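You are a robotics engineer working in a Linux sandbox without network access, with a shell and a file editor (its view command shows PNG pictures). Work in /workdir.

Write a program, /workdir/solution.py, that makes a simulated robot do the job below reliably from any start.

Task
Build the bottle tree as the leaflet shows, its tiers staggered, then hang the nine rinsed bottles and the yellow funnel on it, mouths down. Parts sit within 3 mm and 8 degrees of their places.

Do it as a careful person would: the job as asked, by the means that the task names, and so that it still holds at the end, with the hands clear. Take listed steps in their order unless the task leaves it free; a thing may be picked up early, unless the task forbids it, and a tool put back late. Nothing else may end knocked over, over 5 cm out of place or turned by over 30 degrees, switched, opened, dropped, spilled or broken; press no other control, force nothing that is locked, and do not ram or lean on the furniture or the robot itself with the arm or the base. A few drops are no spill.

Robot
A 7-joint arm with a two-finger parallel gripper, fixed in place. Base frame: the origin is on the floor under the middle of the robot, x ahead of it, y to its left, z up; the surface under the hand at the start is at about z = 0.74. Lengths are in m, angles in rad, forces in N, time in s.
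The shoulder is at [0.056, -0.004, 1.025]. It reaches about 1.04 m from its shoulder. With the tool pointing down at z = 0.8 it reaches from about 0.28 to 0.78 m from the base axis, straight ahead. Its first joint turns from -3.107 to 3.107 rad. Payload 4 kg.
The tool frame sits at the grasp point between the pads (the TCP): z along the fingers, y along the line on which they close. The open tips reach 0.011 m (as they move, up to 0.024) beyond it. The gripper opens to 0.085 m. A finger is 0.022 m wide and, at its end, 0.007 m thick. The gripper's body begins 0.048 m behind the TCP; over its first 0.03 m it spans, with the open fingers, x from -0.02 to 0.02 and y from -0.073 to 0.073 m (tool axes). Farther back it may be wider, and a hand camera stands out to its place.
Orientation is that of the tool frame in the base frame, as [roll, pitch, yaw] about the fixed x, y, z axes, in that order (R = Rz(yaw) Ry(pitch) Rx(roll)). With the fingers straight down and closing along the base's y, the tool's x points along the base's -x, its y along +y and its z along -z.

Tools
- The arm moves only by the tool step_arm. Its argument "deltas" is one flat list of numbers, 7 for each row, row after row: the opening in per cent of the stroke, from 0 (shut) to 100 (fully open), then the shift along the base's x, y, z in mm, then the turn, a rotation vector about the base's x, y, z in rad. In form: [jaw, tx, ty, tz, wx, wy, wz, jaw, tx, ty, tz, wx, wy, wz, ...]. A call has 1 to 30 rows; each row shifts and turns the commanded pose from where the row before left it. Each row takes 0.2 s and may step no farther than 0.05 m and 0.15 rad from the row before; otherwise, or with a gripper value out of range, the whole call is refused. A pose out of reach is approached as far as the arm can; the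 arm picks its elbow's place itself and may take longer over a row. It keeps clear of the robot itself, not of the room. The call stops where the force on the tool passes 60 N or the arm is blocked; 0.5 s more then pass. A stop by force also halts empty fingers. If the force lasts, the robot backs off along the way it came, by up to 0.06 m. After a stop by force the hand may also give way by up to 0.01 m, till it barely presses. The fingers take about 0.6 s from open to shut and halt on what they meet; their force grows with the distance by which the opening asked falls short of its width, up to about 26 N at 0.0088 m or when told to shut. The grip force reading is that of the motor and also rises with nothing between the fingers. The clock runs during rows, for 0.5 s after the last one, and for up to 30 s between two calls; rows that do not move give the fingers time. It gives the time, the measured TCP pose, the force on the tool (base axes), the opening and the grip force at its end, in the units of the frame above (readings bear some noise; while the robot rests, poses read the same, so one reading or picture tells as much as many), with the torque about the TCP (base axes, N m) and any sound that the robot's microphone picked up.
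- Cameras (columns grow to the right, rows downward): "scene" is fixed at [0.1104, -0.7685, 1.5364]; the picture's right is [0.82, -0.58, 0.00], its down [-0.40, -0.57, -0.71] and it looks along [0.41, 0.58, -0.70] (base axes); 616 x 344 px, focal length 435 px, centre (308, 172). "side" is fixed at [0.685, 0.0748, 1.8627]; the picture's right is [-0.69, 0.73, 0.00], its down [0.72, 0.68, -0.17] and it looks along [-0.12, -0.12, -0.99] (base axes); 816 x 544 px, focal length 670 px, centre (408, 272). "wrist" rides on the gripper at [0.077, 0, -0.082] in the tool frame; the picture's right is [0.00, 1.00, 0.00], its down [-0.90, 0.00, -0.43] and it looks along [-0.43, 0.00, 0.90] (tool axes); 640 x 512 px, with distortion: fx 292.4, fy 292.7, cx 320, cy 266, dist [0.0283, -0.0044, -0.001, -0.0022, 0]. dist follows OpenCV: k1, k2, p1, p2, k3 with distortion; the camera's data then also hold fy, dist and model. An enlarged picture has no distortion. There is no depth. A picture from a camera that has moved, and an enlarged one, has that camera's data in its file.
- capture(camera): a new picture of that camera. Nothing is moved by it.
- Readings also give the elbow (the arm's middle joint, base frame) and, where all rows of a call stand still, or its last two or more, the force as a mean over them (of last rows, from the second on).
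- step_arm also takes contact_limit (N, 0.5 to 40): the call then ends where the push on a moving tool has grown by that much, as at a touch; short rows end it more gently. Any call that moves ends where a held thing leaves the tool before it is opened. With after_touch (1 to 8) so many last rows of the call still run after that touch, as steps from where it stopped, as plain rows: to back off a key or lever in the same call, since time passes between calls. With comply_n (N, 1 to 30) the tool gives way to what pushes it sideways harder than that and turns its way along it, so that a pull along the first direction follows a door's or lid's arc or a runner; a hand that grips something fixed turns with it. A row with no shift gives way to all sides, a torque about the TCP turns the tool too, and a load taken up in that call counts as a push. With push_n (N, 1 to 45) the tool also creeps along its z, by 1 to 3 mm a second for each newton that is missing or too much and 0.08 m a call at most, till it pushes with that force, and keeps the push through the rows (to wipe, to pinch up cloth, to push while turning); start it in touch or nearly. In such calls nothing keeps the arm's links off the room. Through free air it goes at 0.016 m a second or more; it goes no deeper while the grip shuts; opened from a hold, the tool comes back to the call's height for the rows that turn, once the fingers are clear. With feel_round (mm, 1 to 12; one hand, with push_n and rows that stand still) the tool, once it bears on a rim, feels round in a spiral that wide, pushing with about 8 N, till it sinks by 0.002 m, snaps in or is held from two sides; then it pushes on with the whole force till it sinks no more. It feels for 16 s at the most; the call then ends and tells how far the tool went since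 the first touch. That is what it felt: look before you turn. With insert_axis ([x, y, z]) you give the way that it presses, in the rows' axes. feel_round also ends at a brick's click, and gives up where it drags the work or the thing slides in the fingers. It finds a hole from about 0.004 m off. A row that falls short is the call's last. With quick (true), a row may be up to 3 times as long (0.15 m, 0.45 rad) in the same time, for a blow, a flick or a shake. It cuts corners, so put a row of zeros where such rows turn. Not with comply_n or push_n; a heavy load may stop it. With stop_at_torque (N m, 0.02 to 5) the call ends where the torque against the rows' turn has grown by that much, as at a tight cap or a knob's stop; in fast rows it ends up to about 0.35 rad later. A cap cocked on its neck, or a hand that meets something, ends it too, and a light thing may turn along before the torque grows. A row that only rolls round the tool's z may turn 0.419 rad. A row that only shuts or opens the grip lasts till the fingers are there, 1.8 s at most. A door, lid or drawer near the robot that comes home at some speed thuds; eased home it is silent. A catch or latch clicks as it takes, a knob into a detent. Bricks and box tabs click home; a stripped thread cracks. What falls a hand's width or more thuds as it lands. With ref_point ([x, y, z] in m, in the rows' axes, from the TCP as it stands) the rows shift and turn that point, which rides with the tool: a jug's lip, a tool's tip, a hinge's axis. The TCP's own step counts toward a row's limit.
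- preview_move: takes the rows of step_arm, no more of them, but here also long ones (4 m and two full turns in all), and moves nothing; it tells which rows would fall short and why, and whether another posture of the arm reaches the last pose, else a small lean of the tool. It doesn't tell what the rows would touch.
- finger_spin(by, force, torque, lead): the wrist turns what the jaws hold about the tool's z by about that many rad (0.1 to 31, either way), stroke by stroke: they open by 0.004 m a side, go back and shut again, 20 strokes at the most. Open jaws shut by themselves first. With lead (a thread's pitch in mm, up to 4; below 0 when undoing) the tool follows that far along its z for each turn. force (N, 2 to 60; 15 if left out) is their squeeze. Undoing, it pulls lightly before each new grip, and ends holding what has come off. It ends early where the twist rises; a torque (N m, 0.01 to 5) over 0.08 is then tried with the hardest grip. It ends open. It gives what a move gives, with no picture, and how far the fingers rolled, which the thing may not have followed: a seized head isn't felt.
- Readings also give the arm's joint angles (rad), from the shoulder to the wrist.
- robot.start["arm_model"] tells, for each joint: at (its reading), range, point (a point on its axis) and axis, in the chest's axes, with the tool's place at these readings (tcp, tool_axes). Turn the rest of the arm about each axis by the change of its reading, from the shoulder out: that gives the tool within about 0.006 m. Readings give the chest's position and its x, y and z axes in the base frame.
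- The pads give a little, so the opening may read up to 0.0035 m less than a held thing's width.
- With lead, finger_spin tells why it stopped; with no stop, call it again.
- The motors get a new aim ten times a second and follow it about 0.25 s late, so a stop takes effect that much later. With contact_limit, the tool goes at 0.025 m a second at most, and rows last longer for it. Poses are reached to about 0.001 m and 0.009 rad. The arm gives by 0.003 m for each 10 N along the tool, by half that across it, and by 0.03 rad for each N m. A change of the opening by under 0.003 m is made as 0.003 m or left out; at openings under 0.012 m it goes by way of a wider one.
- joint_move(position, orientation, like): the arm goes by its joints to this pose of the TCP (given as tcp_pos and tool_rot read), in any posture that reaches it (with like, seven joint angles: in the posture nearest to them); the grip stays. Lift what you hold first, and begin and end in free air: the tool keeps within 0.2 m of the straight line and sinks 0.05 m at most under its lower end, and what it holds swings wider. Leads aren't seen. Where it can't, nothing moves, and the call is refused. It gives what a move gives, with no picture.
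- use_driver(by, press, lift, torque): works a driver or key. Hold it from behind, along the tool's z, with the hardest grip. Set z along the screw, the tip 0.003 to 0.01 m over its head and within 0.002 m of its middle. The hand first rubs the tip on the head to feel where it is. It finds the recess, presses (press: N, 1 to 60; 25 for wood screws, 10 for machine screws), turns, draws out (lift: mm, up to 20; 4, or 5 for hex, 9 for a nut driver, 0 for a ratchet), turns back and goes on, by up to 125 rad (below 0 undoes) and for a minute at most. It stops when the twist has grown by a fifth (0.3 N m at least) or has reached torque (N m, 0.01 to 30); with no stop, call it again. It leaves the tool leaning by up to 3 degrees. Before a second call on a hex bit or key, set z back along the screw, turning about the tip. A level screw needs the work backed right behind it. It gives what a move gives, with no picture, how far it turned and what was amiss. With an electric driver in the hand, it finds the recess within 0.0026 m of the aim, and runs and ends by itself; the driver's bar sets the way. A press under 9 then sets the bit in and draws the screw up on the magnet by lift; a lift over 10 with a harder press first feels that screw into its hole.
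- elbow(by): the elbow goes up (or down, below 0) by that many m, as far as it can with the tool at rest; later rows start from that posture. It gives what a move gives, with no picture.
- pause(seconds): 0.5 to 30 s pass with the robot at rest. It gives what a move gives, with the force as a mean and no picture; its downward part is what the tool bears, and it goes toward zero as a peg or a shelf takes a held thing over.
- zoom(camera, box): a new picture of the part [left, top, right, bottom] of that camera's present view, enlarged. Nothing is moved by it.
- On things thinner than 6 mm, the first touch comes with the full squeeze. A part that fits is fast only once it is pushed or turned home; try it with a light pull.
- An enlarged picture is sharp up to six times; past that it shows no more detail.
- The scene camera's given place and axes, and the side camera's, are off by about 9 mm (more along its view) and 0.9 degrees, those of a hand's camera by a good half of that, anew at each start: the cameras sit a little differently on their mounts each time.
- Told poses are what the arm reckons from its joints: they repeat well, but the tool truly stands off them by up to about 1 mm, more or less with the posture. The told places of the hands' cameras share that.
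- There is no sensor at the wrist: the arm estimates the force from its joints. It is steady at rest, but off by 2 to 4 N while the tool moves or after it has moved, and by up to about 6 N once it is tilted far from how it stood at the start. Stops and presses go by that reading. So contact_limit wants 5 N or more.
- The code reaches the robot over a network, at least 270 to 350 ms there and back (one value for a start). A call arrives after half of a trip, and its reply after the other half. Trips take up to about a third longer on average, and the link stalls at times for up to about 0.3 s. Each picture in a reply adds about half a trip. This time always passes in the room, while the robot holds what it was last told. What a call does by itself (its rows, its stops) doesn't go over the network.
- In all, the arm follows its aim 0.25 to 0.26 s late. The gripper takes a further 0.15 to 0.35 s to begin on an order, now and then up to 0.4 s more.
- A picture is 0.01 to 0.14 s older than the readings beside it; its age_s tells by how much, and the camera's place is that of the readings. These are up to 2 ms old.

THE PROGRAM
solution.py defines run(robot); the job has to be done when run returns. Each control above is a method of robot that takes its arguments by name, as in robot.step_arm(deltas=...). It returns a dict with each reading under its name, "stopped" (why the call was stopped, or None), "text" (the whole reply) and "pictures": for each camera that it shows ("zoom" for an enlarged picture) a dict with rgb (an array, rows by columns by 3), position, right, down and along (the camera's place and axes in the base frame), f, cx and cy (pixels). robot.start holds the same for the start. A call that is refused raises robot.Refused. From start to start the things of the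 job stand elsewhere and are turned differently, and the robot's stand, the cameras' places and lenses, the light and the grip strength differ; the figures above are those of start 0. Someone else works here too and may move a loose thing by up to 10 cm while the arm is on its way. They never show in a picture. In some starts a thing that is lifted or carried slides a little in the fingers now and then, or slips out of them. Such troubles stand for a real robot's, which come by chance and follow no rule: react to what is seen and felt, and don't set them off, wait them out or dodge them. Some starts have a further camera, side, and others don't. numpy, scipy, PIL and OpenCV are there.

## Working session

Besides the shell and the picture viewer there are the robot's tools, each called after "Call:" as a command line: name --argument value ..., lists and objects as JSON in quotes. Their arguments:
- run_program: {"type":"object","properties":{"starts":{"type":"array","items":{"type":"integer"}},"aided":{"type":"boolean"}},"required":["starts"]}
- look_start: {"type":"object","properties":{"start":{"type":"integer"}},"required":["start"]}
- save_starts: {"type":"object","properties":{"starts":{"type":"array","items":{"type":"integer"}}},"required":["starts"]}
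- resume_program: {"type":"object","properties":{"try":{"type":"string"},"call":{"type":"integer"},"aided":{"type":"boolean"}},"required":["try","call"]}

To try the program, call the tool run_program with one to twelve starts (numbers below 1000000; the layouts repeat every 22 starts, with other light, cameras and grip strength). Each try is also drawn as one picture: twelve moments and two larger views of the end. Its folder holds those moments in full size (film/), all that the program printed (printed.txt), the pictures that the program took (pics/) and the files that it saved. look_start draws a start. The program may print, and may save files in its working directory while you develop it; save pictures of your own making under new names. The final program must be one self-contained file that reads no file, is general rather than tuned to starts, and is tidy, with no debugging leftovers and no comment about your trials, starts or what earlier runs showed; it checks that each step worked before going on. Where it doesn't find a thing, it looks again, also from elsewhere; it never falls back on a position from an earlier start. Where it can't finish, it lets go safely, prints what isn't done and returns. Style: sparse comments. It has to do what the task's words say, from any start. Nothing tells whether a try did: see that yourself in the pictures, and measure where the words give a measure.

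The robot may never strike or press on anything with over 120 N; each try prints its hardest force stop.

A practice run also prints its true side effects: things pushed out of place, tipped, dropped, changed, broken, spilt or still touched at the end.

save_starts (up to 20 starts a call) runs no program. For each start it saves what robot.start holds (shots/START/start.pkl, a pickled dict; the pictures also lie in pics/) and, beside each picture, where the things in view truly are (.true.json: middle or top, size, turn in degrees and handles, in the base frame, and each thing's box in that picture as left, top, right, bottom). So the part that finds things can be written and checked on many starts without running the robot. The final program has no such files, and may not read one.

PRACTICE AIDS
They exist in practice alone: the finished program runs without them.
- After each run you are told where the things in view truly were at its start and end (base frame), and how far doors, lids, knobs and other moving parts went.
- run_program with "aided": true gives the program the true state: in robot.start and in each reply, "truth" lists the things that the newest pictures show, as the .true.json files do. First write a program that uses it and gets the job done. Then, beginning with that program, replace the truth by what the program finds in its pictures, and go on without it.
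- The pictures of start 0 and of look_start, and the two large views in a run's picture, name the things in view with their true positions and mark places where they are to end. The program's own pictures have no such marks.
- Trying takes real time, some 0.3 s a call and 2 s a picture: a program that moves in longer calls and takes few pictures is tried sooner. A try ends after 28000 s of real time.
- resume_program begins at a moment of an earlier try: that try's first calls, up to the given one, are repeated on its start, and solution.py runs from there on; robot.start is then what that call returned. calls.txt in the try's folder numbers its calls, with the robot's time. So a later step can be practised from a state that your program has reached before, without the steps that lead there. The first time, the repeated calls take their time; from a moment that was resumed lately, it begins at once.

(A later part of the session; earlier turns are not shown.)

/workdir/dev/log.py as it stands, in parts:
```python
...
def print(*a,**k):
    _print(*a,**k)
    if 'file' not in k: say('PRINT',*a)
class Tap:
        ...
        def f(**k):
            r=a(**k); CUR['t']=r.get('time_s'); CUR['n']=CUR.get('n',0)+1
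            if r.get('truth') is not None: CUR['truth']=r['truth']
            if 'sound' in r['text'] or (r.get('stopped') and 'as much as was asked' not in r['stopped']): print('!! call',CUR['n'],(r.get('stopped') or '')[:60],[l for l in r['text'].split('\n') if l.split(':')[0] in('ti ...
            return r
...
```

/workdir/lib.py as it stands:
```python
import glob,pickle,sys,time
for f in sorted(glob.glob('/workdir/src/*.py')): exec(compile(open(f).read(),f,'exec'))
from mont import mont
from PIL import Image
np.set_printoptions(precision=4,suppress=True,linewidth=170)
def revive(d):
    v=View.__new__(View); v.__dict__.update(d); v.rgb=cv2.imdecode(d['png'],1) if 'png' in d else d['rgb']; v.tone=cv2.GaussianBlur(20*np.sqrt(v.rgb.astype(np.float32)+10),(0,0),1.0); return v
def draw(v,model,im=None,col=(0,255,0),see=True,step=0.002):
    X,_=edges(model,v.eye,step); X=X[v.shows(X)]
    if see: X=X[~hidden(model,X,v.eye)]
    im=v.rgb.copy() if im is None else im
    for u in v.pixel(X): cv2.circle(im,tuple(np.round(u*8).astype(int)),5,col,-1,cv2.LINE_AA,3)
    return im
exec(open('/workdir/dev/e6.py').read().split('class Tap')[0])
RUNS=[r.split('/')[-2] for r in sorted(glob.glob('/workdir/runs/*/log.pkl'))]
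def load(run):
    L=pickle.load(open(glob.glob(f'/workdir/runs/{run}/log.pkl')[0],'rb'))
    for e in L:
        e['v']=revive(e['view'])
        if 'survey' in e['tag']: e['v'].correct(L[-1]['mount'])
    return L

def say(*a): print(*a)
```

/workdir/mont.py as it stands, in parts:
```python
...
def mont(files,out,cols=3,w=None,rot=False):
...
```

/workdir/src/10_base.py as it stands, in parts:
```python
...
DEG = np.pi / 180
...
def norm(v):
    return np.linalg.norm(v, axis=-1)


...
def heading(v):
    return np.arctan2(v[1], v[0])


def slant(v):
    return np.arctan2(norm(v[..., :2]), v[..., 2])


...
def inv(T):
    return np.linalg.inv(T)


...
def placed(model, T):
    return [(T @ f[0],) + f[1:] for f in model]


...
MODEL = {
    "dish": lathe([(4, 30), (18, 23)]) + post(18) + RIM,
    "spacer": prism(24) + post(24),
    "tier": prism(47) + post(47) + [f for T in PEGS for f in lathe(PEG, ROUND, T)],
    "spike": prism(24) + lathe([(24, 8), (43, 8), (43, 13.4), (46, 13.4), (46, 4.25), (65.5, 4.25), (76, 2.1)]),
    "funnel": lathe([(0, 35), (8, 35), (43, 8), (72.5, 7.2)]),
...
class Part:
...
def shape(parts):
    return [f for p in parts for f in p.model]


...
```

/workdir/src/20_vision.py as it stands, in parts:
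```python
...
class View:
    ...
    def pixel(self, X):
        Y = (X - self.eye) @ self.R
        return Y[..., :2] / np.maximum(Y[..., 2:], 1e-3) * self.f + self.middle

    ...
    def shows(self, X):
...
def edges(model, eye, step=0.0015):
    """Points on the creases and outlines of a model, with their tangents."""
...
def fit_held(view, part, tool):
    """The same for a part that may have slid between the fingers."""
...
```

View /workdir/runs/013_start14/film.png

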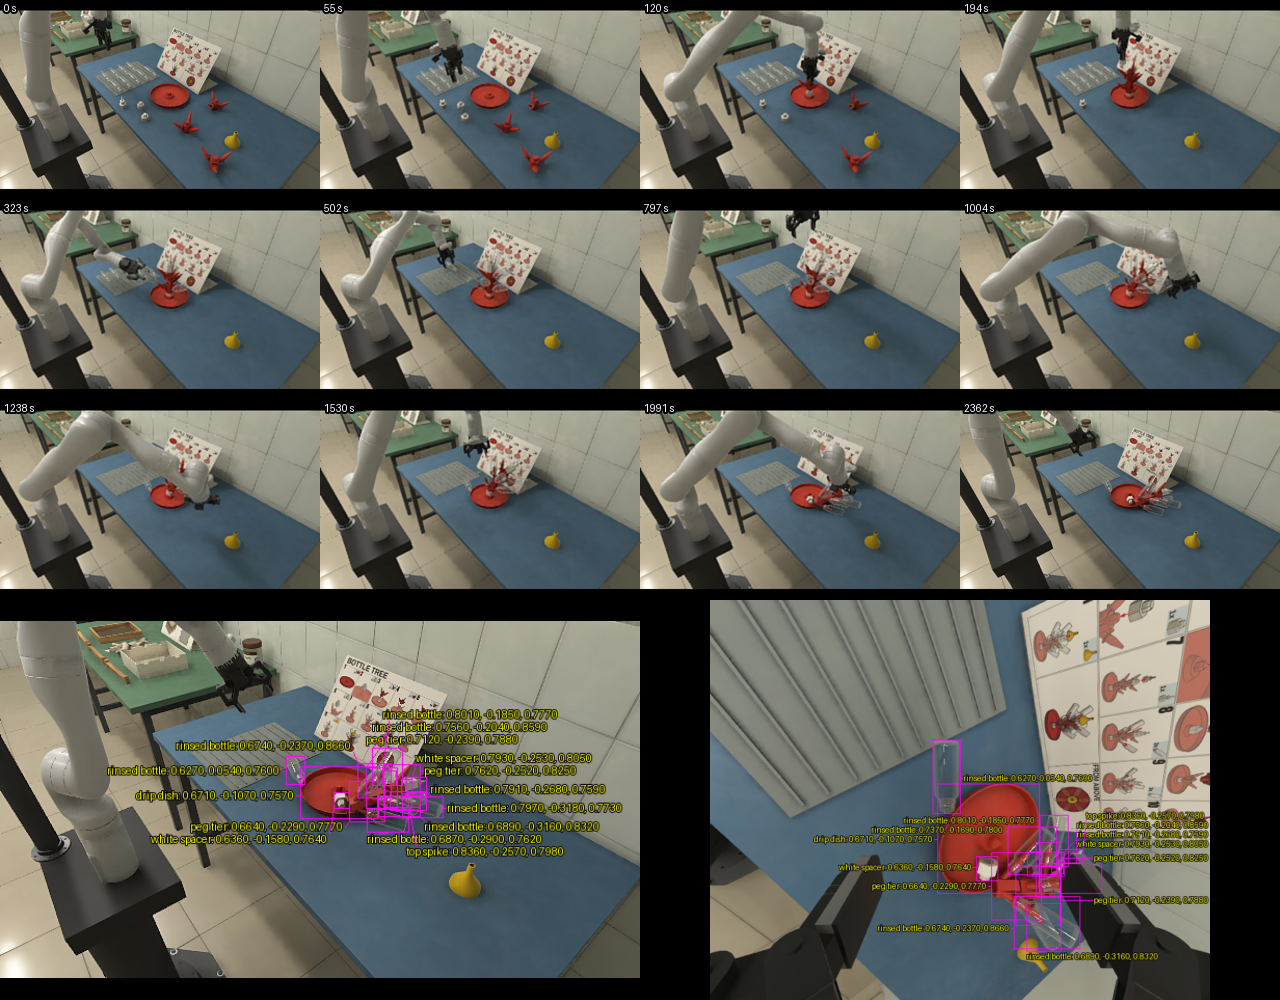

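```bash
cd /workdir; grep -n "" runs/013_start14/notes.txt | sed -n '150,215p' | cut -c1-200; grep -c unseen runs/013_*/notes.txt; grep -h "^\[.*\] target tier" runs/013_*/notes.txt | awk '{print $NF}' | sort -n | head -12 | tr '\n' ' '; cat dev/e6.py | sed -n '1,40p'; cat mont.py
```

```text
150:[100 None] sight bottle 0.0 0.46
151:[100 617.0] grip 0.0372
152:[100 618.4] hang 4 1 roll 120 cost 0.03
153:[101 None] target unseen
154:[102 None] held bottle [  0.1   0.5   3.1  -1.8 -40.    9.8] 0.52
155:[102 629.8] on 3.3 [-1.4  2.3  0.4] 
156:[103 None] hung 7.0 0.08
157:[104 None] check {(4, 1): (np.float64(0.21), 4)}
158:[105 None] check {(4, 1): (np.float64(0.23), 3)}
159:[106 None] check {(4, 1): (np.float64(0.07), 4)}
160:[110 None] bottles [(np.float64(0.36), np.False_), (np.float64(0.34), False), (np.float64(0.32), True), (np.float64(0.29), False), (np.float64(0.28), True), (np.float64(0.25), True), (np.float64(0
161:[110 None] plan bottle 0.65
162:[111 None] sight bottle 1.0 0.42
163:[112 None] sight bottle 1.6 0.36
164:[112 669.2] grip 0.0364
165:[112 670.8] hang 4 1 roll 165 cost 0.0
166:[113 None] target tier [ 0.7 -0.2  0.   0.   0.  -2.4] 0.25
167:[113 None] PRINT Trying again: the tree is not where it was
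168:[114 None] rim [0. 3. 0.] 0.58
169:[120 None] tree [0.3  0.28 0.28 0.42 0.4  0.38] [ 0.6727 -0.1054  0.7405] 19.327359784595103 [-4.9472 -0.5626  8.7997 -2.5807 -6.0847  6.6737]
170:[120 None] PRINT Trying again: the tree did not stay where it was
171:[121 None] rim [0. 0. 0.] 0.61
172:[127 None] tree [0.32 0.28 0.33 0.41 0.41 0.38] [ 0.6728 -0.1055  0.7405] 19.2256873136263 [-4.9472 -0.5626  8.7997 -2.5807 -6.0847  6.6737]
173:[127 None] PRINT Trying again: the tree did not stay where it was
174:[128 None] rim [0. 0. 0.] 0.61
175:[134 None] tree [0.31 0.29 0.31 0.4  0.4  0.39] [ 0.6729 -0.1059  0.7405] 19.673003595906128 [-4.9472 -0.5626  8.7997 -2.5807 -6.0847  6.6737]
176:[134 None] PRINT Trying again: the tree did not stay where it was
177:[135 None] rim [0. 0. 0.] 0.6
178:[141 None] tree [0.3  0.31 0.31 0.4  0.41 0.38] [ 0.6728 -0.1057  0.7405] 19.751747251314036 [-4.9472 -0.5626  8.7997 -2.5807 -6.0847  6.6737]
179:[141 None] top spike [ -0.7  -2.   14.9 -43.8  -0.2  -3.8] 0.372
180:[141 None] plan spike -4.22
181:[142 None] sight spike 16.1 0.0
182:[144 None] stock pale [ 0.626  -0.2385  0.74  ] ('spike', array([ 0.5899, -0.2011,  0.816 ]), 180) 0.0
183:[145 None] stock pale [ 0.752  -0.2364  0.74  ] ('spike', array([ 0.7224, -0.2035,  0.816 ]), 180) 0.23
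184:[146 None] stock pale [0.614  0.0094 0.74  ] ('spacer', array([0.6216, 0.0201, 0.74  ]), 0) 0.14
185:[147 None] stock pale [ 0.7995 -0.2304  0.74  ] ('spike', array([ 0.8239, -0.193 ,  0.816 ]), 180) 0.11
186:[149 None] stock pale [ 0.7307 -0.2356  0.74  ] ('spike', array([ 0.7324, -0.2025,  0.816 ]), 180) 0.21
187:[150 None] stock pale [0.6118 0.0098 0.74  ] ('spacer', array([ 0.6289, -0.    ,  0.758 ]), 90) 0.15
188:[151 None] stock pale [ 0.9035 -0.2445  0.74  ] ('spike', array([ 0.9379, -0.1967,  0.816 ]), 180) 0.04
189:[152 None] stock pale [ 0.9393 -0.2875  0.74  ] None 0.0
190:[154 None] stock pale [ 0.7725 -0.1887  0.74  ] ('spacer', array([ 0.7644, -0.2203,  0.758 ]), 90) 0.23
191:[155 None] stock pale [ 0.717  -0.2259  0.74  ] ('spike', array([ 0.7524, -0.2042,  0.816 ]), 180) 0.18
192:[156 None] stock pale [ 0.8313 -0.2266  0.74  ] ('spacer', array([ 0.84  , -0.2385,  0.7683]), 124) 0.17
193:[158 None] stock red [ 0.7998 -0.2248  0.74  ] ('tier', array([ 0.7695, -0.2723,  0.8123]), 180) 0.02
194:[159 None] stock red [ 0.7905 -0.2822  0.74  ] ('tier', array([ 0.7584, -0.2199,  0.7567]), 68) 0.11
195:[160 None] stock pale [ 0.8508 -0.2827  0.74  ] ('spike', array([ 0.8359, -0.3223,  0.7625]), 102) 0.17
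196:[161 None] stock pale [ 0.8375 -0.42    0.74  ] None 0.0
197:[162 None] stock pale [0.6127 0.0124 0.74  ] ('spacer', array([0.6193, 0.0148, 0.74  ]), 0) 0.18
198:[163 None] stock pale [ 0.7821 -0.1589  0.74  ] ('spacer', array([ 0.8097, -0.1162,  0.758 ]), 90) 0.18
199:[164 None] stock pale [ 0.7162 -0.2942  0.74  ] ('spacer', array([ 0.6966, -0.2885,  0.758 ]), 90) 0.12
200:[165 None] stock pale [ 0.9454 -0.389   0.74  ] None 0.0
201:[167 None] stock pale [ 0.7656 -0.197   0.74  ] ('spacer', array([ 0.7682, -0.2136,  0.7683]), 124) 0.19
202:[168 None] stock pale [ 0.8076 -0.2259  0.74  ] ('spacer', array([ 0.8152, -0.1847,  0.7683]), 124) 0.12
203:[169 None] stock pale [ 0.9108 -0.294   0.74  ] None 0.0
204:[171 None] stock red [ 0.8732 -0.2755  0.74  ] ('tier', array([ 0.8505, -0.2493,  0.8123]), 180) 0.0
205:[172 None] stock pale [ 0.9166 -0.386   0.74  ] None 0.0
206:[173 None] stock pale [ 0.8196 -0.322   0.74  ] None 0.0
207:[174 None] stock pale [0.6141 0.0106 0.74  ] ('spacer', array([0.6268, 0.0125, 0.7683]), 124) 0.17
208:[175 None] stock pale [ 0.8669 -0.3053  0.74  ] ('spacer', array([ 0.8327, -0.2932,  0.7683]), 124) 0.13
209:[176 None] stock pale [ 0.8546 -0.4263  0.74  ] None 0.0
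210:[178 None] stock pale [ 0.7284 -0.2093  0.74  ] ('spacer', array([ 0.7461, -0.1905,  0.7683]), 124) 0.17
211:[180 None] stock red [ 0.7591 -0.2135  0.74  ] ('tier', array([ 0.7702, -0.2191,  0.7567]), 68) 0.12
212:[183 None] stock red [ 0.8804 -0.3087  0.74  ] None 0.0
213:[184 None] stock pale [ 0.7288 -0.2534  0.74  ] ('spike', array([ 0.7393, -0.2058,  0.816 ]), 180) 0.15
214:[188 None] stock pale [0.6442 0.1038 0.74  ] ('spacer', array([0.6695, 0.1284, 0.74  ]), 0) 0.14
215:[190 None] stock pale [ 0.862  -0.3556  0.74  ] None 0.0
runs/013_start1/notes.txt:2
runs/013_start12/notes.txt:0
runs/013_start13/notes.txt:1
runs/013_start14/notes.txt:4
runs/013_start15/notes.txt:2
runs/013_start16/notes.txt:2
runs/013_start17/notes.txt:0
runs/013_start7/notes.txt:0
0.25 0.29 0.3 0.39 0.42 0.45 0.5 0.6 0.68 0.69 0.72 0.72 
import pickle
np.set_printoptions(precision=4,suppress=True,linewidth=170)
NAMES={'drip dish':'dish','white spacer':'spacer','peg tier':'tier','top spike':'spike','rinsed bottle':'bottle'}
def true_parts(truth):
    out=[]
    for t in truth:
        k=NAMES.get(t['name']); c=np.array(t['centre']); y=t['yaw']*DEG
        if k=='bottle':
            d=level(y+np.pi/2); out.append(Part(k,frame(c+d*0.054+[0,0,0.0005],-d,UP)))
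        elif k:
            if k=='tier': c=c-0.0165*level(y)
            out.append(Part(k,pose([c[0],c[1],t['foot_top_z'][0]],UP*y)))
    return out
class Tap:
    def __init__(s,robot): s.r=robot; s.truth=None
    def __getattr__(s,n):
        a=getattr(s.r,n)
        if n in('start','Refused'): return a
        def f(**k):
            r=a(**k)
            if r.get('truth') is not None: s.truth=r['truth']
            if 'sound' in r['text'] or r.get('stopped'): print('!!',r.get('stopped'),[l for l in r['text'].split('\n') if l.split(':')[0] in('time_s','tcp_pos','width') or 'sound' in l])
            return r
        return f
LOG=[]; NOTES=open('notes.txt','w')
class Aided(Job):
    def __init__(s,robot):
        Job.__init__(s,Tap(robot)); snap=s.arm.snap; s.tag='survey'
        def tapped(*a,**k):
            v=snap(*a,**k)
            LOG.append(dict(tag=s.tag,view={a:b for a,b in v.__dict__.items() if a!='tone'},truth=s.robot.truth,T=s.arm.T,width=s.arm.width,mount=s.arm.mount.copy(),
              held=s.held and (s.held.kind,s.held.T),tree=[(p.kind,p.T) for p in s.tree],loose=[(p.kind,p.T) for p in s.loose],hung={k:p.T for k,p in s.hung.items()}))
            return v
        s.arm.snap=tapped
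    def say(s,*a): print(*a,file=NOTES,flush=True)
    def variant(s):
        v=[(0.001,0),(0.010,0),(0.001,0.07),(0.004,0),(-0.0015,0),(0.004,0.07)][(len(s.hung)+int(s.tree[0].T[0,3]*1000))%6]; s.say('variant',v); return v
    def slid(s):
        P=Part(s.held.kind,s.arm.T@s.held.T)
import sys,glob,numpy as np
from PIL import Image
import cv2
def mont(files,out,cols=3,w=None,rot=False):
    ims=[]
    for f in files:
        im=np.array(Image.open(f).convert('RGB')) if isinstance(f,str) else f
        if rot: im=im[::-1,::-1].copy()
        if w: im=cv2.resize(im,(w,int(w*im.shape[0]/im.shape[1])),interpolation=cv2.INTER_AREA)
        if isinstance(f,str): cv2.putText(im,f.split('/')[-1][:-4],(5,18),0,0.55,(255,255,0),2)
        ims.append(im)
    H=max(m.shape[0] for m in ims);W=max(m.shape[1] for m in ims)
    ims=[np.pad(m,((0,H-m.shape[0]),(0,W-m.shape[1]),(0,0))) for m in ims]
    while len(ims)%cols: ims.append(np.zeros_like(ims[0]))
    Image.fromarray(np.vstack([np.hstack(ims[k:k+cols]) for k in range(0,len(ims),cols)])).save(out,quality=92)
if __name__=='__main__':
    out,cols,w=sys.argv[1],int(sys.argv[2]),int(sys.argv[3])
    mont(sys.argv[4:],out,cols,w or None)
```

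```bash
cd /workdir; cat > t2.py <<'E'
exec(open('lib.py').read())
L=pickle.load(open('runs/013_start14/log.pkl','rb'))
ims=[]
for i in (81,86,87,88,90,93,96,97):
    e=L[i]; v=revive(e['view'])
    tree=[Part(k,T) for k,T in e['tree']]
    im=draw(v,shape(tree),step=0.003)
    if e['held']: im=draw(v,placed(MODEL['bottle'],e['T']@e['held'][1]),im,(255,255,0),step=0.003)
    ims.append(im); print(i,e['tag'],e['call'], e['held'] and (slant(inv(e['held'][1])[:3,2])/DEG, inv(e['held'][1])[:3,3]))
mont(ims,4)
E
python3 t2.py
```

```text
81 hang 243 (np.float64(99.62460636977225), array([ 0.0138, -0.0002,  0.0771]))
86 hang 262 (np.float64(99.80872972904112), array([ 0.0157, -0.0028,  0.0768]))
87 hang 263 (np.float64(99.80872972904112), array([ 0.0157, -0.0028,  0.0768]))
88 hang 267 (np.float64(99.8087297290411), array([ 0.0179, -0.0029,  0.0757]))
90 hang 272 (np.float64(100.9538726957303), array([ 0.0191, -0.0036,  0.0754]))
93 look measure_tree find_tree 284 None
96 look measure_tree find_tree 291 None
97 look measure_tree find_tree 293 NoneTraceback (most recent call last):
    format = EXTENSION[ext]
             ~~~~~~~~~^^^^^
KeyError: ''

The above exception was the direct cause of the following exception:

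Traceback (most recent call last):
  File "/workdir/t2.py", line 10, in <module>
    mont(ims,4)
    ~~~~^^^^^^^
  File "/workdir/mont.py", line 15, in mont
    Image.fromarray(np.vstack([np.hstack(ims[k:k+cols]) for k in range(0,len(ims),cols)])).save(out,quality=92)
    ~~~~~~~~~~~~~~~~~~~~~~~~~~~~~~~~~~~~~~~~~~~~~~~~~~~~~~~~~~~~~~~~~~~~~~~~~~~~~~~~~~~~~~~~~~~^^^^^^^^^^^^^^^^
ValueError: unknown file extension: 
```

```bash
cd /workdir; sed -i "s/mont(ims,4)/mont(ims,'pics\/a.jpg',4,480)/" t2.py; cat >> t2.py <<'E'
for i in (60,70,75,80,81,85,86,88,90,92,101,103,113):
    e=L[i]; print(i,e['tag'])
    for t in e['truth']:
        if t['name'] in('peg tier','drip dish','top spike','white spacer'): print('   ',t['name'],t['centre'],t['yaw'],t.get('foot_top_z'),{k:v for k,v in t.items() if 'tilt' in k or 'lean' in k})
    if i>80: break
print(L[86]['truth'][0])
print([(k,T[:3,3],heading(T[:3,0])/DEG) for k,T in L[86]['tree']])
E
python3 t2.py | tail -60
```

```text
81 hang 243 (np.float64(99.62460636977225), array([ 0.0138, -0.0002,  0.0771]))
86 hang 262 (np.float64(99.80872972904112), array([ 0.0157, -0.0028,  0.0768]))
87 hang 263 (np.float64(99.80872972904112), array([ 0.0157, -0.0028,  0.0768]))
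88 hang 267 (np.float64(99.8087297290411), array([ 0.0179, -0.0029,  0.0757]))
90 hang 272 (np.float64(100.9538726957303), array([ 0.0191, -0.0036,  0.0754]))
93 look measure_tree find_tree 284 None
96 look measure_tree find_tree 291 None
97 look measure_tree find_tree 293 None
60 sight grasp fetch hang
    drip dish [0.671, -0.106, 0.757] -88.0 [0.74, 0.774] {'tilt': 0}
    white spacer [0.67, -0.106, 0.943] 154.0 [0.923, 0.963] {'tilt': 0}
    peg tier [0.672, -0.123, 0.818] -86.0 [0.782, 0.854] {'tilt': 0}
    peg tier [0.686, -0.113, 0.865] -26.0 [0.829, 0.901] {'tilt': 0}
    peg tier [0.655, -0.099, 0.912] 155.0 [0.876, 0.948] {'tilt': 0}
    white spacer [0.671, -0.106, 0.778] 93.0 [0.758, 0.798] {'tilt': 0}
    top spike [0.67, -0.106, 0.985] 154.0 [0.947, 1.023] {'tilt': 0}
70 sight grasp fetch hang
    drip dish [0.671, -0.106, 0.757] -88.0 [0.74, 0.774] {'tilt': 0}
    white spacer [0.671, -0.106, 0.943] 155.0 [0.923, 0.963] {'tilt': 0}
    peg tier [0.672, -0.123, 0.818] -87.0 [0.782, 0.854] {'tilt': 0}
    peg tier [0.687, -0.114, 0.865] -26.0 [0.829, 0.901] {'tilt': 0}
    peg tier [0.655, -0.098, 0.912] 155.0 [0.876, 0.948] {'tilt': 0}
    white spacer [0.671, -0.106, 0.778] 92.0 [0.758, 0.798] {'tilt': 0}
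    top spike [0.671, -0.106, 0.985] 154.0 [0.947, 1.023] {'tilt': 0}
75 sight grasp fetch hang
    drip dish [0.671, -0.106, 0.757] -88.0 [0.74, 0.774] {'tilt': 0}
    white spacer [0.671, -0.106, 0.943] 153.0 [0.923, 0.963] {'tilt': 0}
    peg tier [0.672, -0.123, 0.818] -87.0 [0.782, 0.854] {'tilt': 0}
    peg tier [0.686, -0.114, 0.865] -28.0 [0.829, 0.901] {'tilt': 0}
    peg tier [0.655, -0.098, 0.912] 153.0 [0.876, 0.948] {'tilt': 0}
    white spacer [0.671, -0.106, 0.778] 92.0 [0.758, 0.798] {'tilt': 0}
    top spike [0.671, -0.105, 0.985] 152.0 [0.947, 1.023] {'tilt': 0}
80 sight grasp fetch hang
    drip dish [0.671, -0.106, 0.757] -88.0 [0.74, 0.774] {'tilt': 0}
    white spacer [0.67, -0.106, 0.943] 154.0 [0.923, 0.963] {'tilt': 0}
    peg tier [0.672, -0.123, 0.818] -87.0 [0.782, 0.854] {'tilt': 0}
    peg tier [0.686, -0.114, 0.865] -27.0 [0.829, 0.901] {'tilt': 0}
    peg tier [0.655, -0.098, 0.912] 154.0 [0.876, 0.948] {'tilt': 0}
    white spacer [0.671, -0.106, 0.778] 92.0 [0.758, 0.798] {'tilt': 0}
    top spike [0.67, -0.106, 0.985] 153.0 [0.947, 1.023] {'tilt': 0}
81 hang
    drip dish [0.671, -0.106, 0.757] -88.0 [0.74, 0.774] {'tilt': 0}
    white spacer [0.67, -0.106, 0.943] 154.0 [0.923, 0.963] {'tilt': 0}
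    peg tier [0.672, -0.123, 0.818] -87.0 [0.782, 0.854] {'tilt': 0}
    peg tier [0.686, -0.114, 0.865] -27.0 [0.829, 0.901] {'tilt': 0}
    peg tier [0.655, -0.098, 0.912] 154.0 [0.876, 0.948] {'tilt': 0}
    white spacer [0.671, -0.106, 0.778] 92.0 [0.758, 0.798] {'tilt': 0}
    top spike [0.67, -0.106, 0.985] 153.0 [0.947, 1.023] {'tilt': 0}
{'name': 'drip dish', 'centre': [0.671, -0.106, 0.757], 'size': [0.232, 0.232, 0.034], 'yaw': -88.0, 'tilt': 0, 'foot_top_z': [0.74, 0.774]}
[('dish', array([ 0.6722, -0.105 ,  0.7405]), np.float64(31.75547570976189)), ('spacer', array([ 0.672 , -0.1048,  0.7587]), np.float64(31.307703873168375)), ('tier', array([ 0.6703, -0.1051,  0.7823]), np.float64(32.14831380858202)), ('tier', array([ 0.6707, -0.1063,  0.8301]), np.float64(92.41532473620778)), ('tier', array([ 0.6716, -0.105 ,  0.8771]), np.float64(32.96086565922718)), ('spacer', array([ 0.671 , -0.1052,  0.9241]), np.float64(31.83558550073564)), ('spike', array([ 0.6701, -0.1054,  0.9481]), np.float64(91.68807924838785))]
```

View /workdir/pics/a.jpg

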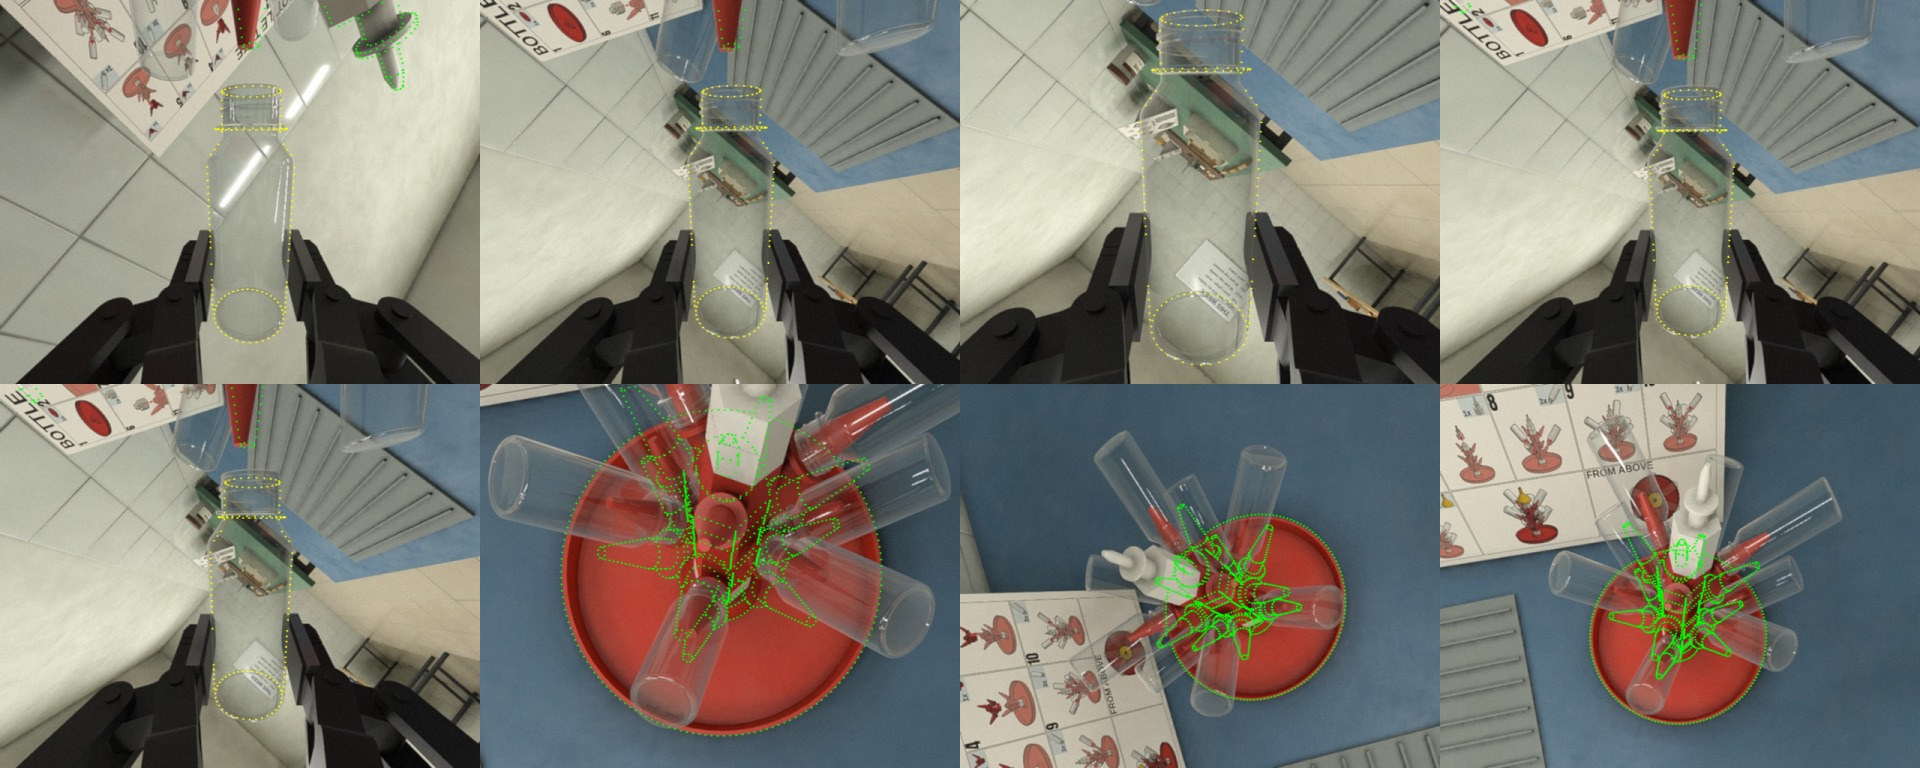

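```bash
cd /workdir; cat > t3.py <<'E'
exec(open('lib.py').read())
import sys
for run in sys.argv[1:]:
  L=pickle.load(open(f'runs/{run}/log.pkl','rb'))
  print(run)
  for i,e in enumerate(L):
    if e['held'] and e['held'][0]=='bottle' and e['tag']=='hang' and L[i-1]['call']==e['call']-1:
        P=Part('bottle',e['T']@e['held'][1])
        b=min((t for t in e['truth'] if t['name']=='rinsed bottle'),key=lambda t:norm(np.array(t['centre'])-P.middle))
        d=(np.array(b['centre'])-P.middle)
        # bottle frame: axis a, closing y, third n
        a=P.T[:3,2]; y=e['T'][:3,1]; n=np.cross(y,a)
        H=inv(e['held'][1])
        v=revive(e['view']); T,sc=fit_held(v,P,e['T']); f=Part('bottle',T).middle-P.middle; m=T[:3,3]-P.T[:3,3]
        print(i,'tilt',round(180-slant(H[:3,2])/DEG),'along',round(H[2,3]*1000),'w',e['width'],'| true-est a,y,n',np.round([d@a*1000,d@y*1000,d@n*1000],1),'tilt',b['tilt'],round(slant(a)/DEG,1),'yaw',b['yaw'],round(heading(a)/DEG),'| fit mid',np.round([f@a*1000,f@y*1000,f@n*1000],1),'mouth n',round(m@n*1000,1),round(sc,2))
E
python3 t3.py 013_start14 013_start1 013_start7 013_start16
```

```text
013_start14
47 tilt 65 along 80 w 0.0376 | true-est a,y,n [-0.3  0.  -0.2] tilt 135 44.7 yaw -54.0 32 | fit mid [-0.5 -0.6 -0.2] mouth n -0.2 0.52
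52 tilt 55 along 82 w 0.0376 | true-est a,y,n [-1.6 -1.3 -1. ] tilt 135 45.1 yaw 17.0 -88 | fit mid [-2.1 -0.8  0.4] mouth n -0.7 0.45
57 tilt 55 along 82 w 0.0376 | true-est a,y,n [ 0.7  0.1 -1. ] tilt 135 45.0 yaw -89.0 154 | fit mid [-0.4  0.  -0.3] mouth n -0.3 0.54
62 tilt 65 along 78 w 0.0372 | true-est a,y,n [-1.  -0.7 -0.2] tilt 135 45.1 yaw 35.0 -28 | fit mid [-1.3 -0.5  0.5] mouth n 1.0 0.52
67 tilt 65 along 79 w 0.0376 | true-est a,y,n [-0.   0.6 -0.4] tilt 135 45.1 yaw 61.0 93 | fit mid [-0.2  0.   0.5] mouth n -0.1 0.54
72 tilt 65 along 79 w 0.0372 | true-est a,y,n [ 1.4  0.1 -1.4] tilt 135 45.3 yaw -62.0 -148 | fit mid [ 0.2  0.3 -0.5] mouth n -0.5 0.53
77 tilt 65 along 81 w 0.0364 | true-est a,y,n [-0.2  0.8 -1.1] tilt 135 44.9 yaw 38.0 33 | fit mid [-0.7  0.3  0.2] mouth n 0.2 0.49
82 tilt 80 along 77 w 0.0376 | true-est a,y,n [-1.2  0.3 -1.3] tilt 135 45.1 yaw 29.0 -87 | fit mid [-1.2  0.   1.3] mouth n 4.0 0.46
87 tilt 80 along 77 w 0.0364 | true-est a,y,n [0.5 1.5 0. ] tilt 136 44.7 yaw 90.0 153 | fit mid [1.1 0.3 2.2] mouth n 2.2 0.48
89 tilt 80 along 76 w 0.0364 | true-est a,y,n [ 0.5  1.  -2.3] tilt 136 44.7 yaw 90.0 152 | fit mid [ 0.7 -0.3  1.6] mouth n 2.7 0.49
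91 tilt 79 along 75 w 0.0364 | true-est a,y,n [-1.1  0.2 -4.9] tilt 134 44.4 yaw 89.0 152 | fit mid [-0.3 -1.  -1.1] mouth n -1.1 0.45
102 tilt 80 along 77 w 0.0372 | true-est a,y,n [ 0.4  1.1 -0.3] tilt 135 45.2 yaw 84.0 140 | fit mid [-0.7  0.   0.9] mouth n 3.1 0.52
013_start1
47 tilt 55 along 82 w 0.0374 | true-est a,y,n [ 0.1 -0.5  0.4] tilt 135 45.1 yaw -57.0 30 | fit mid [ 0.5 -0.3  1. ] mouth n 0.4 0.5
52 tilt 55 along 84 w 0.0374 | true-est a,y,n [ 2.3 -0.4 -1.6] tilt 135 45.1 yaw 15.0 -90 | fit mid [ 0.7  0.5 -0.1] mouth n -0.1 0.43
57 tilt 55 along 83 w 0.0374 | true-est a,y,n [ 0.9 -0.  -0.2] tilt 135 45.2 yaw -92.0 151 | fit mid [0.1 0.5 0.7] mouth n -0.4 0.58
62 tilt 80 along 76 w 0.0374 | true-est a,y,n [-0.1 -1.4 -1.5] tilt 135 45.2 yaw 30.0 -30 | fit mid [ 0.1 -0.   2.1] mouth n 4.8 0.44
67 tilt 55 along 84 w 0.0374 | true-est a,y,n [-0.6  0.2 -0.8] tilt 135 44.9 yaw 58.0 90 | fit mid [-0.6  0.3  0.8] mouth n 0.3 0.54
72 tilt 55 along 84 w 0.0374 | true-est a,y,n [ 1.  -0.5  1. ] tilt 135 44.9 yaw -70.0 -153 | fit mid [0.1 0.5 0.7] mouth n 0.2 0.56
77 tilt 55 along 83 w 0.0374 | true-est a,y,n [-0.6 -0.2 -0.9] tilt 135 45.1 yaw 18.0 30 | fit mid [-1.3 -0.   0.9] mouth n 2.0 0.42
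91 tilt 55 along 83 w 0.0374 | true-est a,y,n [ 2.4 -1.1 -0.7] tilt 135 44.9 yaw -30.0 -93 | fit mid [2.1 0.5 1.4] mouth n -1.3 0.5
96 tilt 55 along 81 w 0.0374 | true-est a,y,n [-0.  -0.8 -0.4] tilt 135 45.2 yaw -81.0 148 | fit mid [-1.1  0.8 -0.2] mouth n -0.2 0.42
013_start7
47 tilt 65 along 81 w 0.0376 | true-est a,y,n [ 0.3 -0.4 -1. ] tilt 135 45.2 yaw -62.0 21 | fit mid [-0.5  0.3 -0.2] mouth n 1.4 0.46
52 tilt 55 along 84 w 0.038 | true-est a,y,n [ 0.3 -0.4 -0.3] tilt 136 44.7 yaw 32.0 -99 | fit mid [-0.4  0.3 -0.3] mouth n -0.3 0.46
57 tilt 55 along 82 w 0.038 | true-est a,y,n [ 0.2 -0.4 -0.6] tilt 135 45.1 yaw -98.0 145 | fit mid [-0.7 -0.   0.1] mouth n 1.2 0.52
62 tilt 55 along 83 w 0.038 | true-est a,y,n [ 0.9  0.7 -0.9] tilt 135 45.1 yaw 21.0 -39 | fit mid [0.8 0.8 0.6] mouth n -1.0 0.52
67 tilt 65 along 81 w 0.038 | true-est a,y,n [-0.  -0.3  0.3] tilt 135 44.9 yaw 51.0 84 | fit mid [-0.7 -0.3  0.2] mouth n 0.2 0.53
72 tilt 65 along 71 w 0.0369 | true-est a,y,n [0.9 0.1 0.3] tilt 135 44.8 yaw -73.0 -156 | fit mid [ 0.7  0.3 -0.2] mouth n -2.4 0.52
97 tilt 80 along 77 w 0.0369 | true-est a,y,n [-0.2  0.   0.1] tilt 138 45.0 yaw 62.0 19 | fit mid [ 1.1 -0.   2.2] mouth n 3.8 0.49
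102 tilt 55 along 83 w 0.0369 | true-est a,y,n [ 0.4  0.6 -0.2] tilt 135 45.1 yaw -17.0 -100 | fit mid [0.1 0.5 0.7] mouth n 0.2 0.47
107 tilt 80 along 66 w 0.0369 | true-est a,y,n [-0.8 -0.3 -0.9] tilt 135 44.9 yaw 76.0 139 | fit mid [-0.7 -0.8  0.9] mouth n 0.9 0.44
013_start16
47 tilt 55 along 83 w 0.0376 | true-est a,y,n [-0.1  0.4 -0.9] tilt 135 44.8 yaw 38.0 -56 | fit mid [0.4 0.5 0.3] mouth n -1.3 0.48
52 tilt 55 along 83 w 0.0373 | true-est a,y,n [-1.3 -0.1 -0.6] tilt 135 45.0 yaw -43.0 63 | fit mid [-1.  -0.3  0.5] mouth n -1.1 0.52
57 tilt 65 along 80 w 0.0373 | true-est a,y,n [-0.1 -0.3 -0.4] tilt 135 45.2 yaw 87.0 -177 | fit mid [-0.2  0.3  0.5] mouth n 1.0 0.47
62 tilt 55 along 81 w 0.0376 | true-est a,y,n [-0.1  0.5 -0.6] tilt 135 44.9 yaw 50.0 4 | fit mid [-1.1  0.8 -0.2] mouth n -1.2 0.52
67 tilt 65 along 79 w 0.0373 | true-est a,y,n [-0.9  0.6 -0.5] tilt 135 45.0 yaw 18.0 -117 | fit mid [-1.2  0.8 -1.1] mouth n -0.5 0.47
72 tilt 65 along 80 w 0.0376 | true-est a,y,n [ 1.  -0.9 -0.2] tilt 135 45.1 yaw 91.0 123 | fit mid [ 0.2 -0.3  0.7] mouth n 1.2 0.49
77 tilt 80 along 77 w 0.0373 | true-est a,y,n [-0.5  0.1 -0.9] tilt 135 45.1 yaw 5.0 -55 | fit mid [-0.5  0.8 -0.1] mouth n 1.0 0.48
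82 tilt 65 along 80 w 0.0373 | true-est a,y,n [-0.   0.9  0. ] tilt 136 45.0 yaw 58.0 65 | fit mid [-0.4  0.8 -0.2] mouth n 0.3 0.55
87 tilt 80 along 77 w 0.0376 | true-est a,y,n [-0.6  0.3 -0.7] tilt 135 44.8 yaw -102.0 -174 | fit mid [-0.6 -0.3  0.4] mouth n 0.9 0.5
```

```bash
cd /workdir; ls runs/013_start14 | head; sed -n '258,280p' runs/013_start14/calls.txt | cut -c1-330; cat > t4.py <<'E'
exec(open('lib.py').read())
L=pickle.load(open('runs/013_start14/log.pkl','rb'))
for i in (86,88,90,92):
    e=L[i]; print(i,e['tag'],e['T'][:3,3],e['T'][:3,2],e['T'][:3,0])
    for t in e['truth']:
        if t['name'] in('peg tier','top spike','white spacer') or (t['name']=='rinsed bottle' and t['centre'][2]>0.93): print('   ',t['name'],t['centre'],t['yaw'],t['tilt'])
E
python3 t4.py
```

```text
calls.txt
film
film.png
log.pkl
notes.txt
pics
printed.txt
solution.py
258 509.1 s joint_move
259 513.0 s joint_move
260 515.9 s joint_move
261 516.9 s step_arm
262 517.2 s zoom
263 517.7 s zoom
264 519.9 s step_arm
265 521.6 s step_arm
266 522.8 s step_arm
267 523.1 s zoom
268 523.6 s zoom
269 525.8 s step_arm
270 527.5 s step_arm
271 528.7 s step_arm
272 529.0 s zoom
273 529.6 s zoom
274 531.6 s step_arm
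275 533.4 s step_arm
276 534.9 s step_arm
277 540.3 s step_arm
278 543.1 s step_arm
279 544.8 s step_arm
280 546.4 s step_arm
86 hang [ 0.5478 -0.058   1.0167] [ 0.3125  0.8793 -0.3595] [ 0.5842 -0.4763 -0.6571]
    white spacer [0.67, -0.106, 0.943] 149.0 0
    peg tier [0.672, -0.123, 0.818] -87.0 0
    peg tier [0.686, -0.114, 0.865] -28.0 0
    rinsed bottle [0.669, -0.183, 0.946] 26.0 130
    peg tier [0.656, -0.097, 0.912] 149.0 0
    rinsed bottle [0.564, -0.051, 0.996] 90.0 136
    rinsed bottle [0.739, -0.068, 0.945] 29.0 127
    white spacer [0.671, -0.106, 0.778] 92.0 0
    top spike [0.67, -0.106, 0.985] 149.0 0
88 hang [ 0.5473 -0.0621  1.0148] [ 0.3184  0.8758 -0.3628] [ 0.5789 -0.4827 -0.6571]
    white spacer [0.672, -0.106, 0.943] 149.0 0
    peg tier [0.672, -0.123, 0.818] -89.0 0
    peg tier [0.687, -0.114, 0.865] -30.0 0
    rinsed bottle [0.669, -0.183, 0.947] 25.0 130
    peg tier [0.657, -0.097, 0.912] 149.0 0
    rinsed bottle [0.564, -0.055, 0.995] 90.0 136
    rinsed bottle [0.741, -0.068, 0.945] 29.0 128
    white spacer [0.672, -0.105, 0.778] 91.0 0
    top spike [0.671, -0.106, 0.985] 149.0 0
90 hang [ 0.5469 -0.0633  1.0155] [ 0.3326  0.8649 -0.3759] [ 0.5746 -0.5019 -0.6465]
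    white spacer [0.672, -0.106, 0.943] 149.0 0
    peg tier [0.672, -0.123, 0.818] -89.0 0
    peg tier [0.687, -0.114, 0.865] -30.0 0
    rinsed bottle [0.67, -0.183, 0.946] 25.0 129
    peg tier [0.657, -0.097, 0.912] 149.0 0
    rinsed bottle [0.564, -0.056, 0.995] 89.0 135
    rinsed bottle [0.741, -0.068, 0.945] 29.0 127
    white spacer [0.671, -0.105, 0.778] 91.0 0
    top spike [0.673, -0.106, 0.985] 149.0 0
92 look find_tree [ 0.5995 -0.0323  1.1778] [ 0.1595 -0.2056 -0.9656] [-0.191  -0.966   0.1741]
    white spacer [0.704, -0.124, 0.943] 151.0 16
    peg tier [0.678, -0.126, 0.819] -89.0 8
    peg tier [0.7, -0.121, 0.864] -29.0 12
    rinsed bottle [0.707, -0.201, 0.935] 19.0 118
    peg tier [0.682, -0.111, 0.919] 151.0 16
    rinsed bottle [0.77, -0.082, 0.935] 54.0 118
    white spacer [0.673, -0.106, 0.78] 92.0 6
    top spike [0.715, -0.129, 0.984] 151.0 16
```

```bash
cd /workdir; cat > t5.py <<'E'
exec(open('lib.py').read())
out=[]
for run in RUNS:
  if run<'010': continue
  L=pickle.load(open(f'runs/{run}/log.pkl','rb'))
  n0=len(out); seen=None
  for i,e in enumerate(L):
    if not(e['held'] and e['held'][0]=='bottle' and e['truth']): continue
    P=Part('bottle',e['T']@e['held'][1])
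    if abs(slant(P.T[:3,2])/DEG-45)>6: continue
    v=e['view']
    if 'png' not in v: v=dict(v); v['png']=cv2.imencode('.png',v.pop('rgb'))[1]
    b=min((t for t in e['truth'] if t['name']=='rinsed bottle'),key=lambda t:norm(np.array(t['centre'])-P.middle))
    out.append(dict(run=run,i=i,tag=e['tag'],view=v,T=e['T'],held=e['held'][1],b=b,truth=e['truth'],tree=e['tree'],hung=e['hung'],width=e['width'],target=e.get('target')))
  print(run,len(out)-n0,sorted({o['tag'] for o in out[n0:]}))
  del L
pickle.dump(out,open('helds.pkl','wb'))
E
python3 t5.py; ls -la helds.pkl
```

```text
010_start1 0 []
010_start2 18 ['peg']
010_start3 0 []
010_start4 18 ['peg']
010_start5 16 ['peg']
010_start6 0 []
011_start10 18 ['peg']
011_start12 18 ['peg']
011_start7 0 []
012_start1 14 ['hang']
012_start12 16 ['hang']
012_start3 18 ['hang']
012_start7 8 ['hang']
013_start1 18 ['hang']
013_start12 20 ['hang']
013_start13 18 ['hang']
013_start14 25 ['hang']
013_start15 18 ['hang']
013_start16 18 ['hang']
013_start17 18 ['hang']
013_start7 20 ['hang']
-rw-r--r-- 1 agent agent 155597888 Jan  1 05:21 helds.pkl
```

```bash
cd /workdir; cat > t6.py <<'E'
exec(open('lib.py').read())
H=pickle.load(open('helds.pkl','rb'))
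S=[]
for a,b in zip(H,H[1:]):
    if a['run']==b['run'] and b['i']==a['i']+1 and np.allclose(a['T'],b['T'],atol=1e-3): S.append((a,b))
pickle.dump(S,open('pairs.pkl','wb'))
print(len(S))
for a,e in S:
    P=Part('bottle',e['T']@e['held']); d=np.array(e['b']['centre'])-P.middle
    ax=P.T[:3,2]; y=e['T'][:3,1]; n=np.cross(y,ax); Hh=inv(e['held'])
    dd=np.array([d@ax,d@y,d@n])*1000; dt=180-e['b']['tilt']-slant(ax)/DEG
    if np.abs(dd).max()>2.5 or abs(dt)>1.3:
        v=revive(e['view']); T,sc=fit_held(v,P,e['T']); f=Part('bottle',T).middle-P.middle; m=T[:3,3]-P.T[:3,3]
        print(e['run'],e['i'],'tilt',round(180-slant(Hh[:3,2])/DEG),np.round(dd,1),'dtilt',round(dt,1),'y.up',round(y[2],2),'n.up',round(n[2],2),'| fit',np.round([f@ax*1000,f@y*1000,f@n*1000],1),'mouth n',round(m@n*1000,1),'dtilt',round((slant(T[:3,2])-slant(ax))/DEG,1),round(sc,2))
E
python3 t6.py
```

```text
147
011_start10 38 tilt 55 [ 2.2 -0.6 -0.3] dtilt 3.0 y.up 0.5 n.up 0.5 | fit [ 1.6 -0.   1.1] mouth n 3.3 dtilt 1.6 0.52
013_start14 91 tilt 79 [-1.1  0.2 -4.9] dtilt 1.6 y.up -0.66 n.up -0.25 | fit [-0.3 -1.  -1.1] mouth n -1.1 dtilt 0.5 0.45
013_start17 92 tilt 80 [ 1.1 -0.3 -2.5] dtilt 1.0 y.up 0.64 n.up -0.3 | fit [ 0.8  0.3 -1.4] mouth n -3.0 dtilt 0.2 0.53
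013_start7 97 tilt 80 [-0.2  0.   0.1] dtilt -3.0 y.up 0.24 n.up -0.66 | fit [ 1.1 -0.   2.2] mouth n 3.8 dtilt -1.4 0.49
```

```bash
cd /workdir; cat > t7.py <<'E'
exec(open('lib.py').read())
S=pickle.load(open('pairs.pkl','rb'))
ims=[]
for a,e in S:
    if (e['run'],e['i']) in (('013_start14',82),('013_start1',62),('013_start14',57)):
        P=Part('bottle',e['T']@e['held']); v=revive(e['view'])
        big=cv2.resize(v.rgb,None,fx=2,fy=2,interpolation=cv2.INTER_CUBIC)
        X,_=edges(P.model,v.eye,0.003); X=X[v.shows(X)]
        raw=big.copy()
        for u in v.pixel(X): cv2.circle(big,tuple(np.round((u*2+0.5)*8).astype(int)),8,(255,0,0),-1,cv2.LINE_AA,3)
        c=int(v.pixel(P.middle)[0]*2)
        ims+=[raw[:,c-220:c+220],big[:,c-220:c+220]]
mont(ims[:4],'pics/a.jpg',4)
E
python3 t7.py
```

```text
(no output)
```

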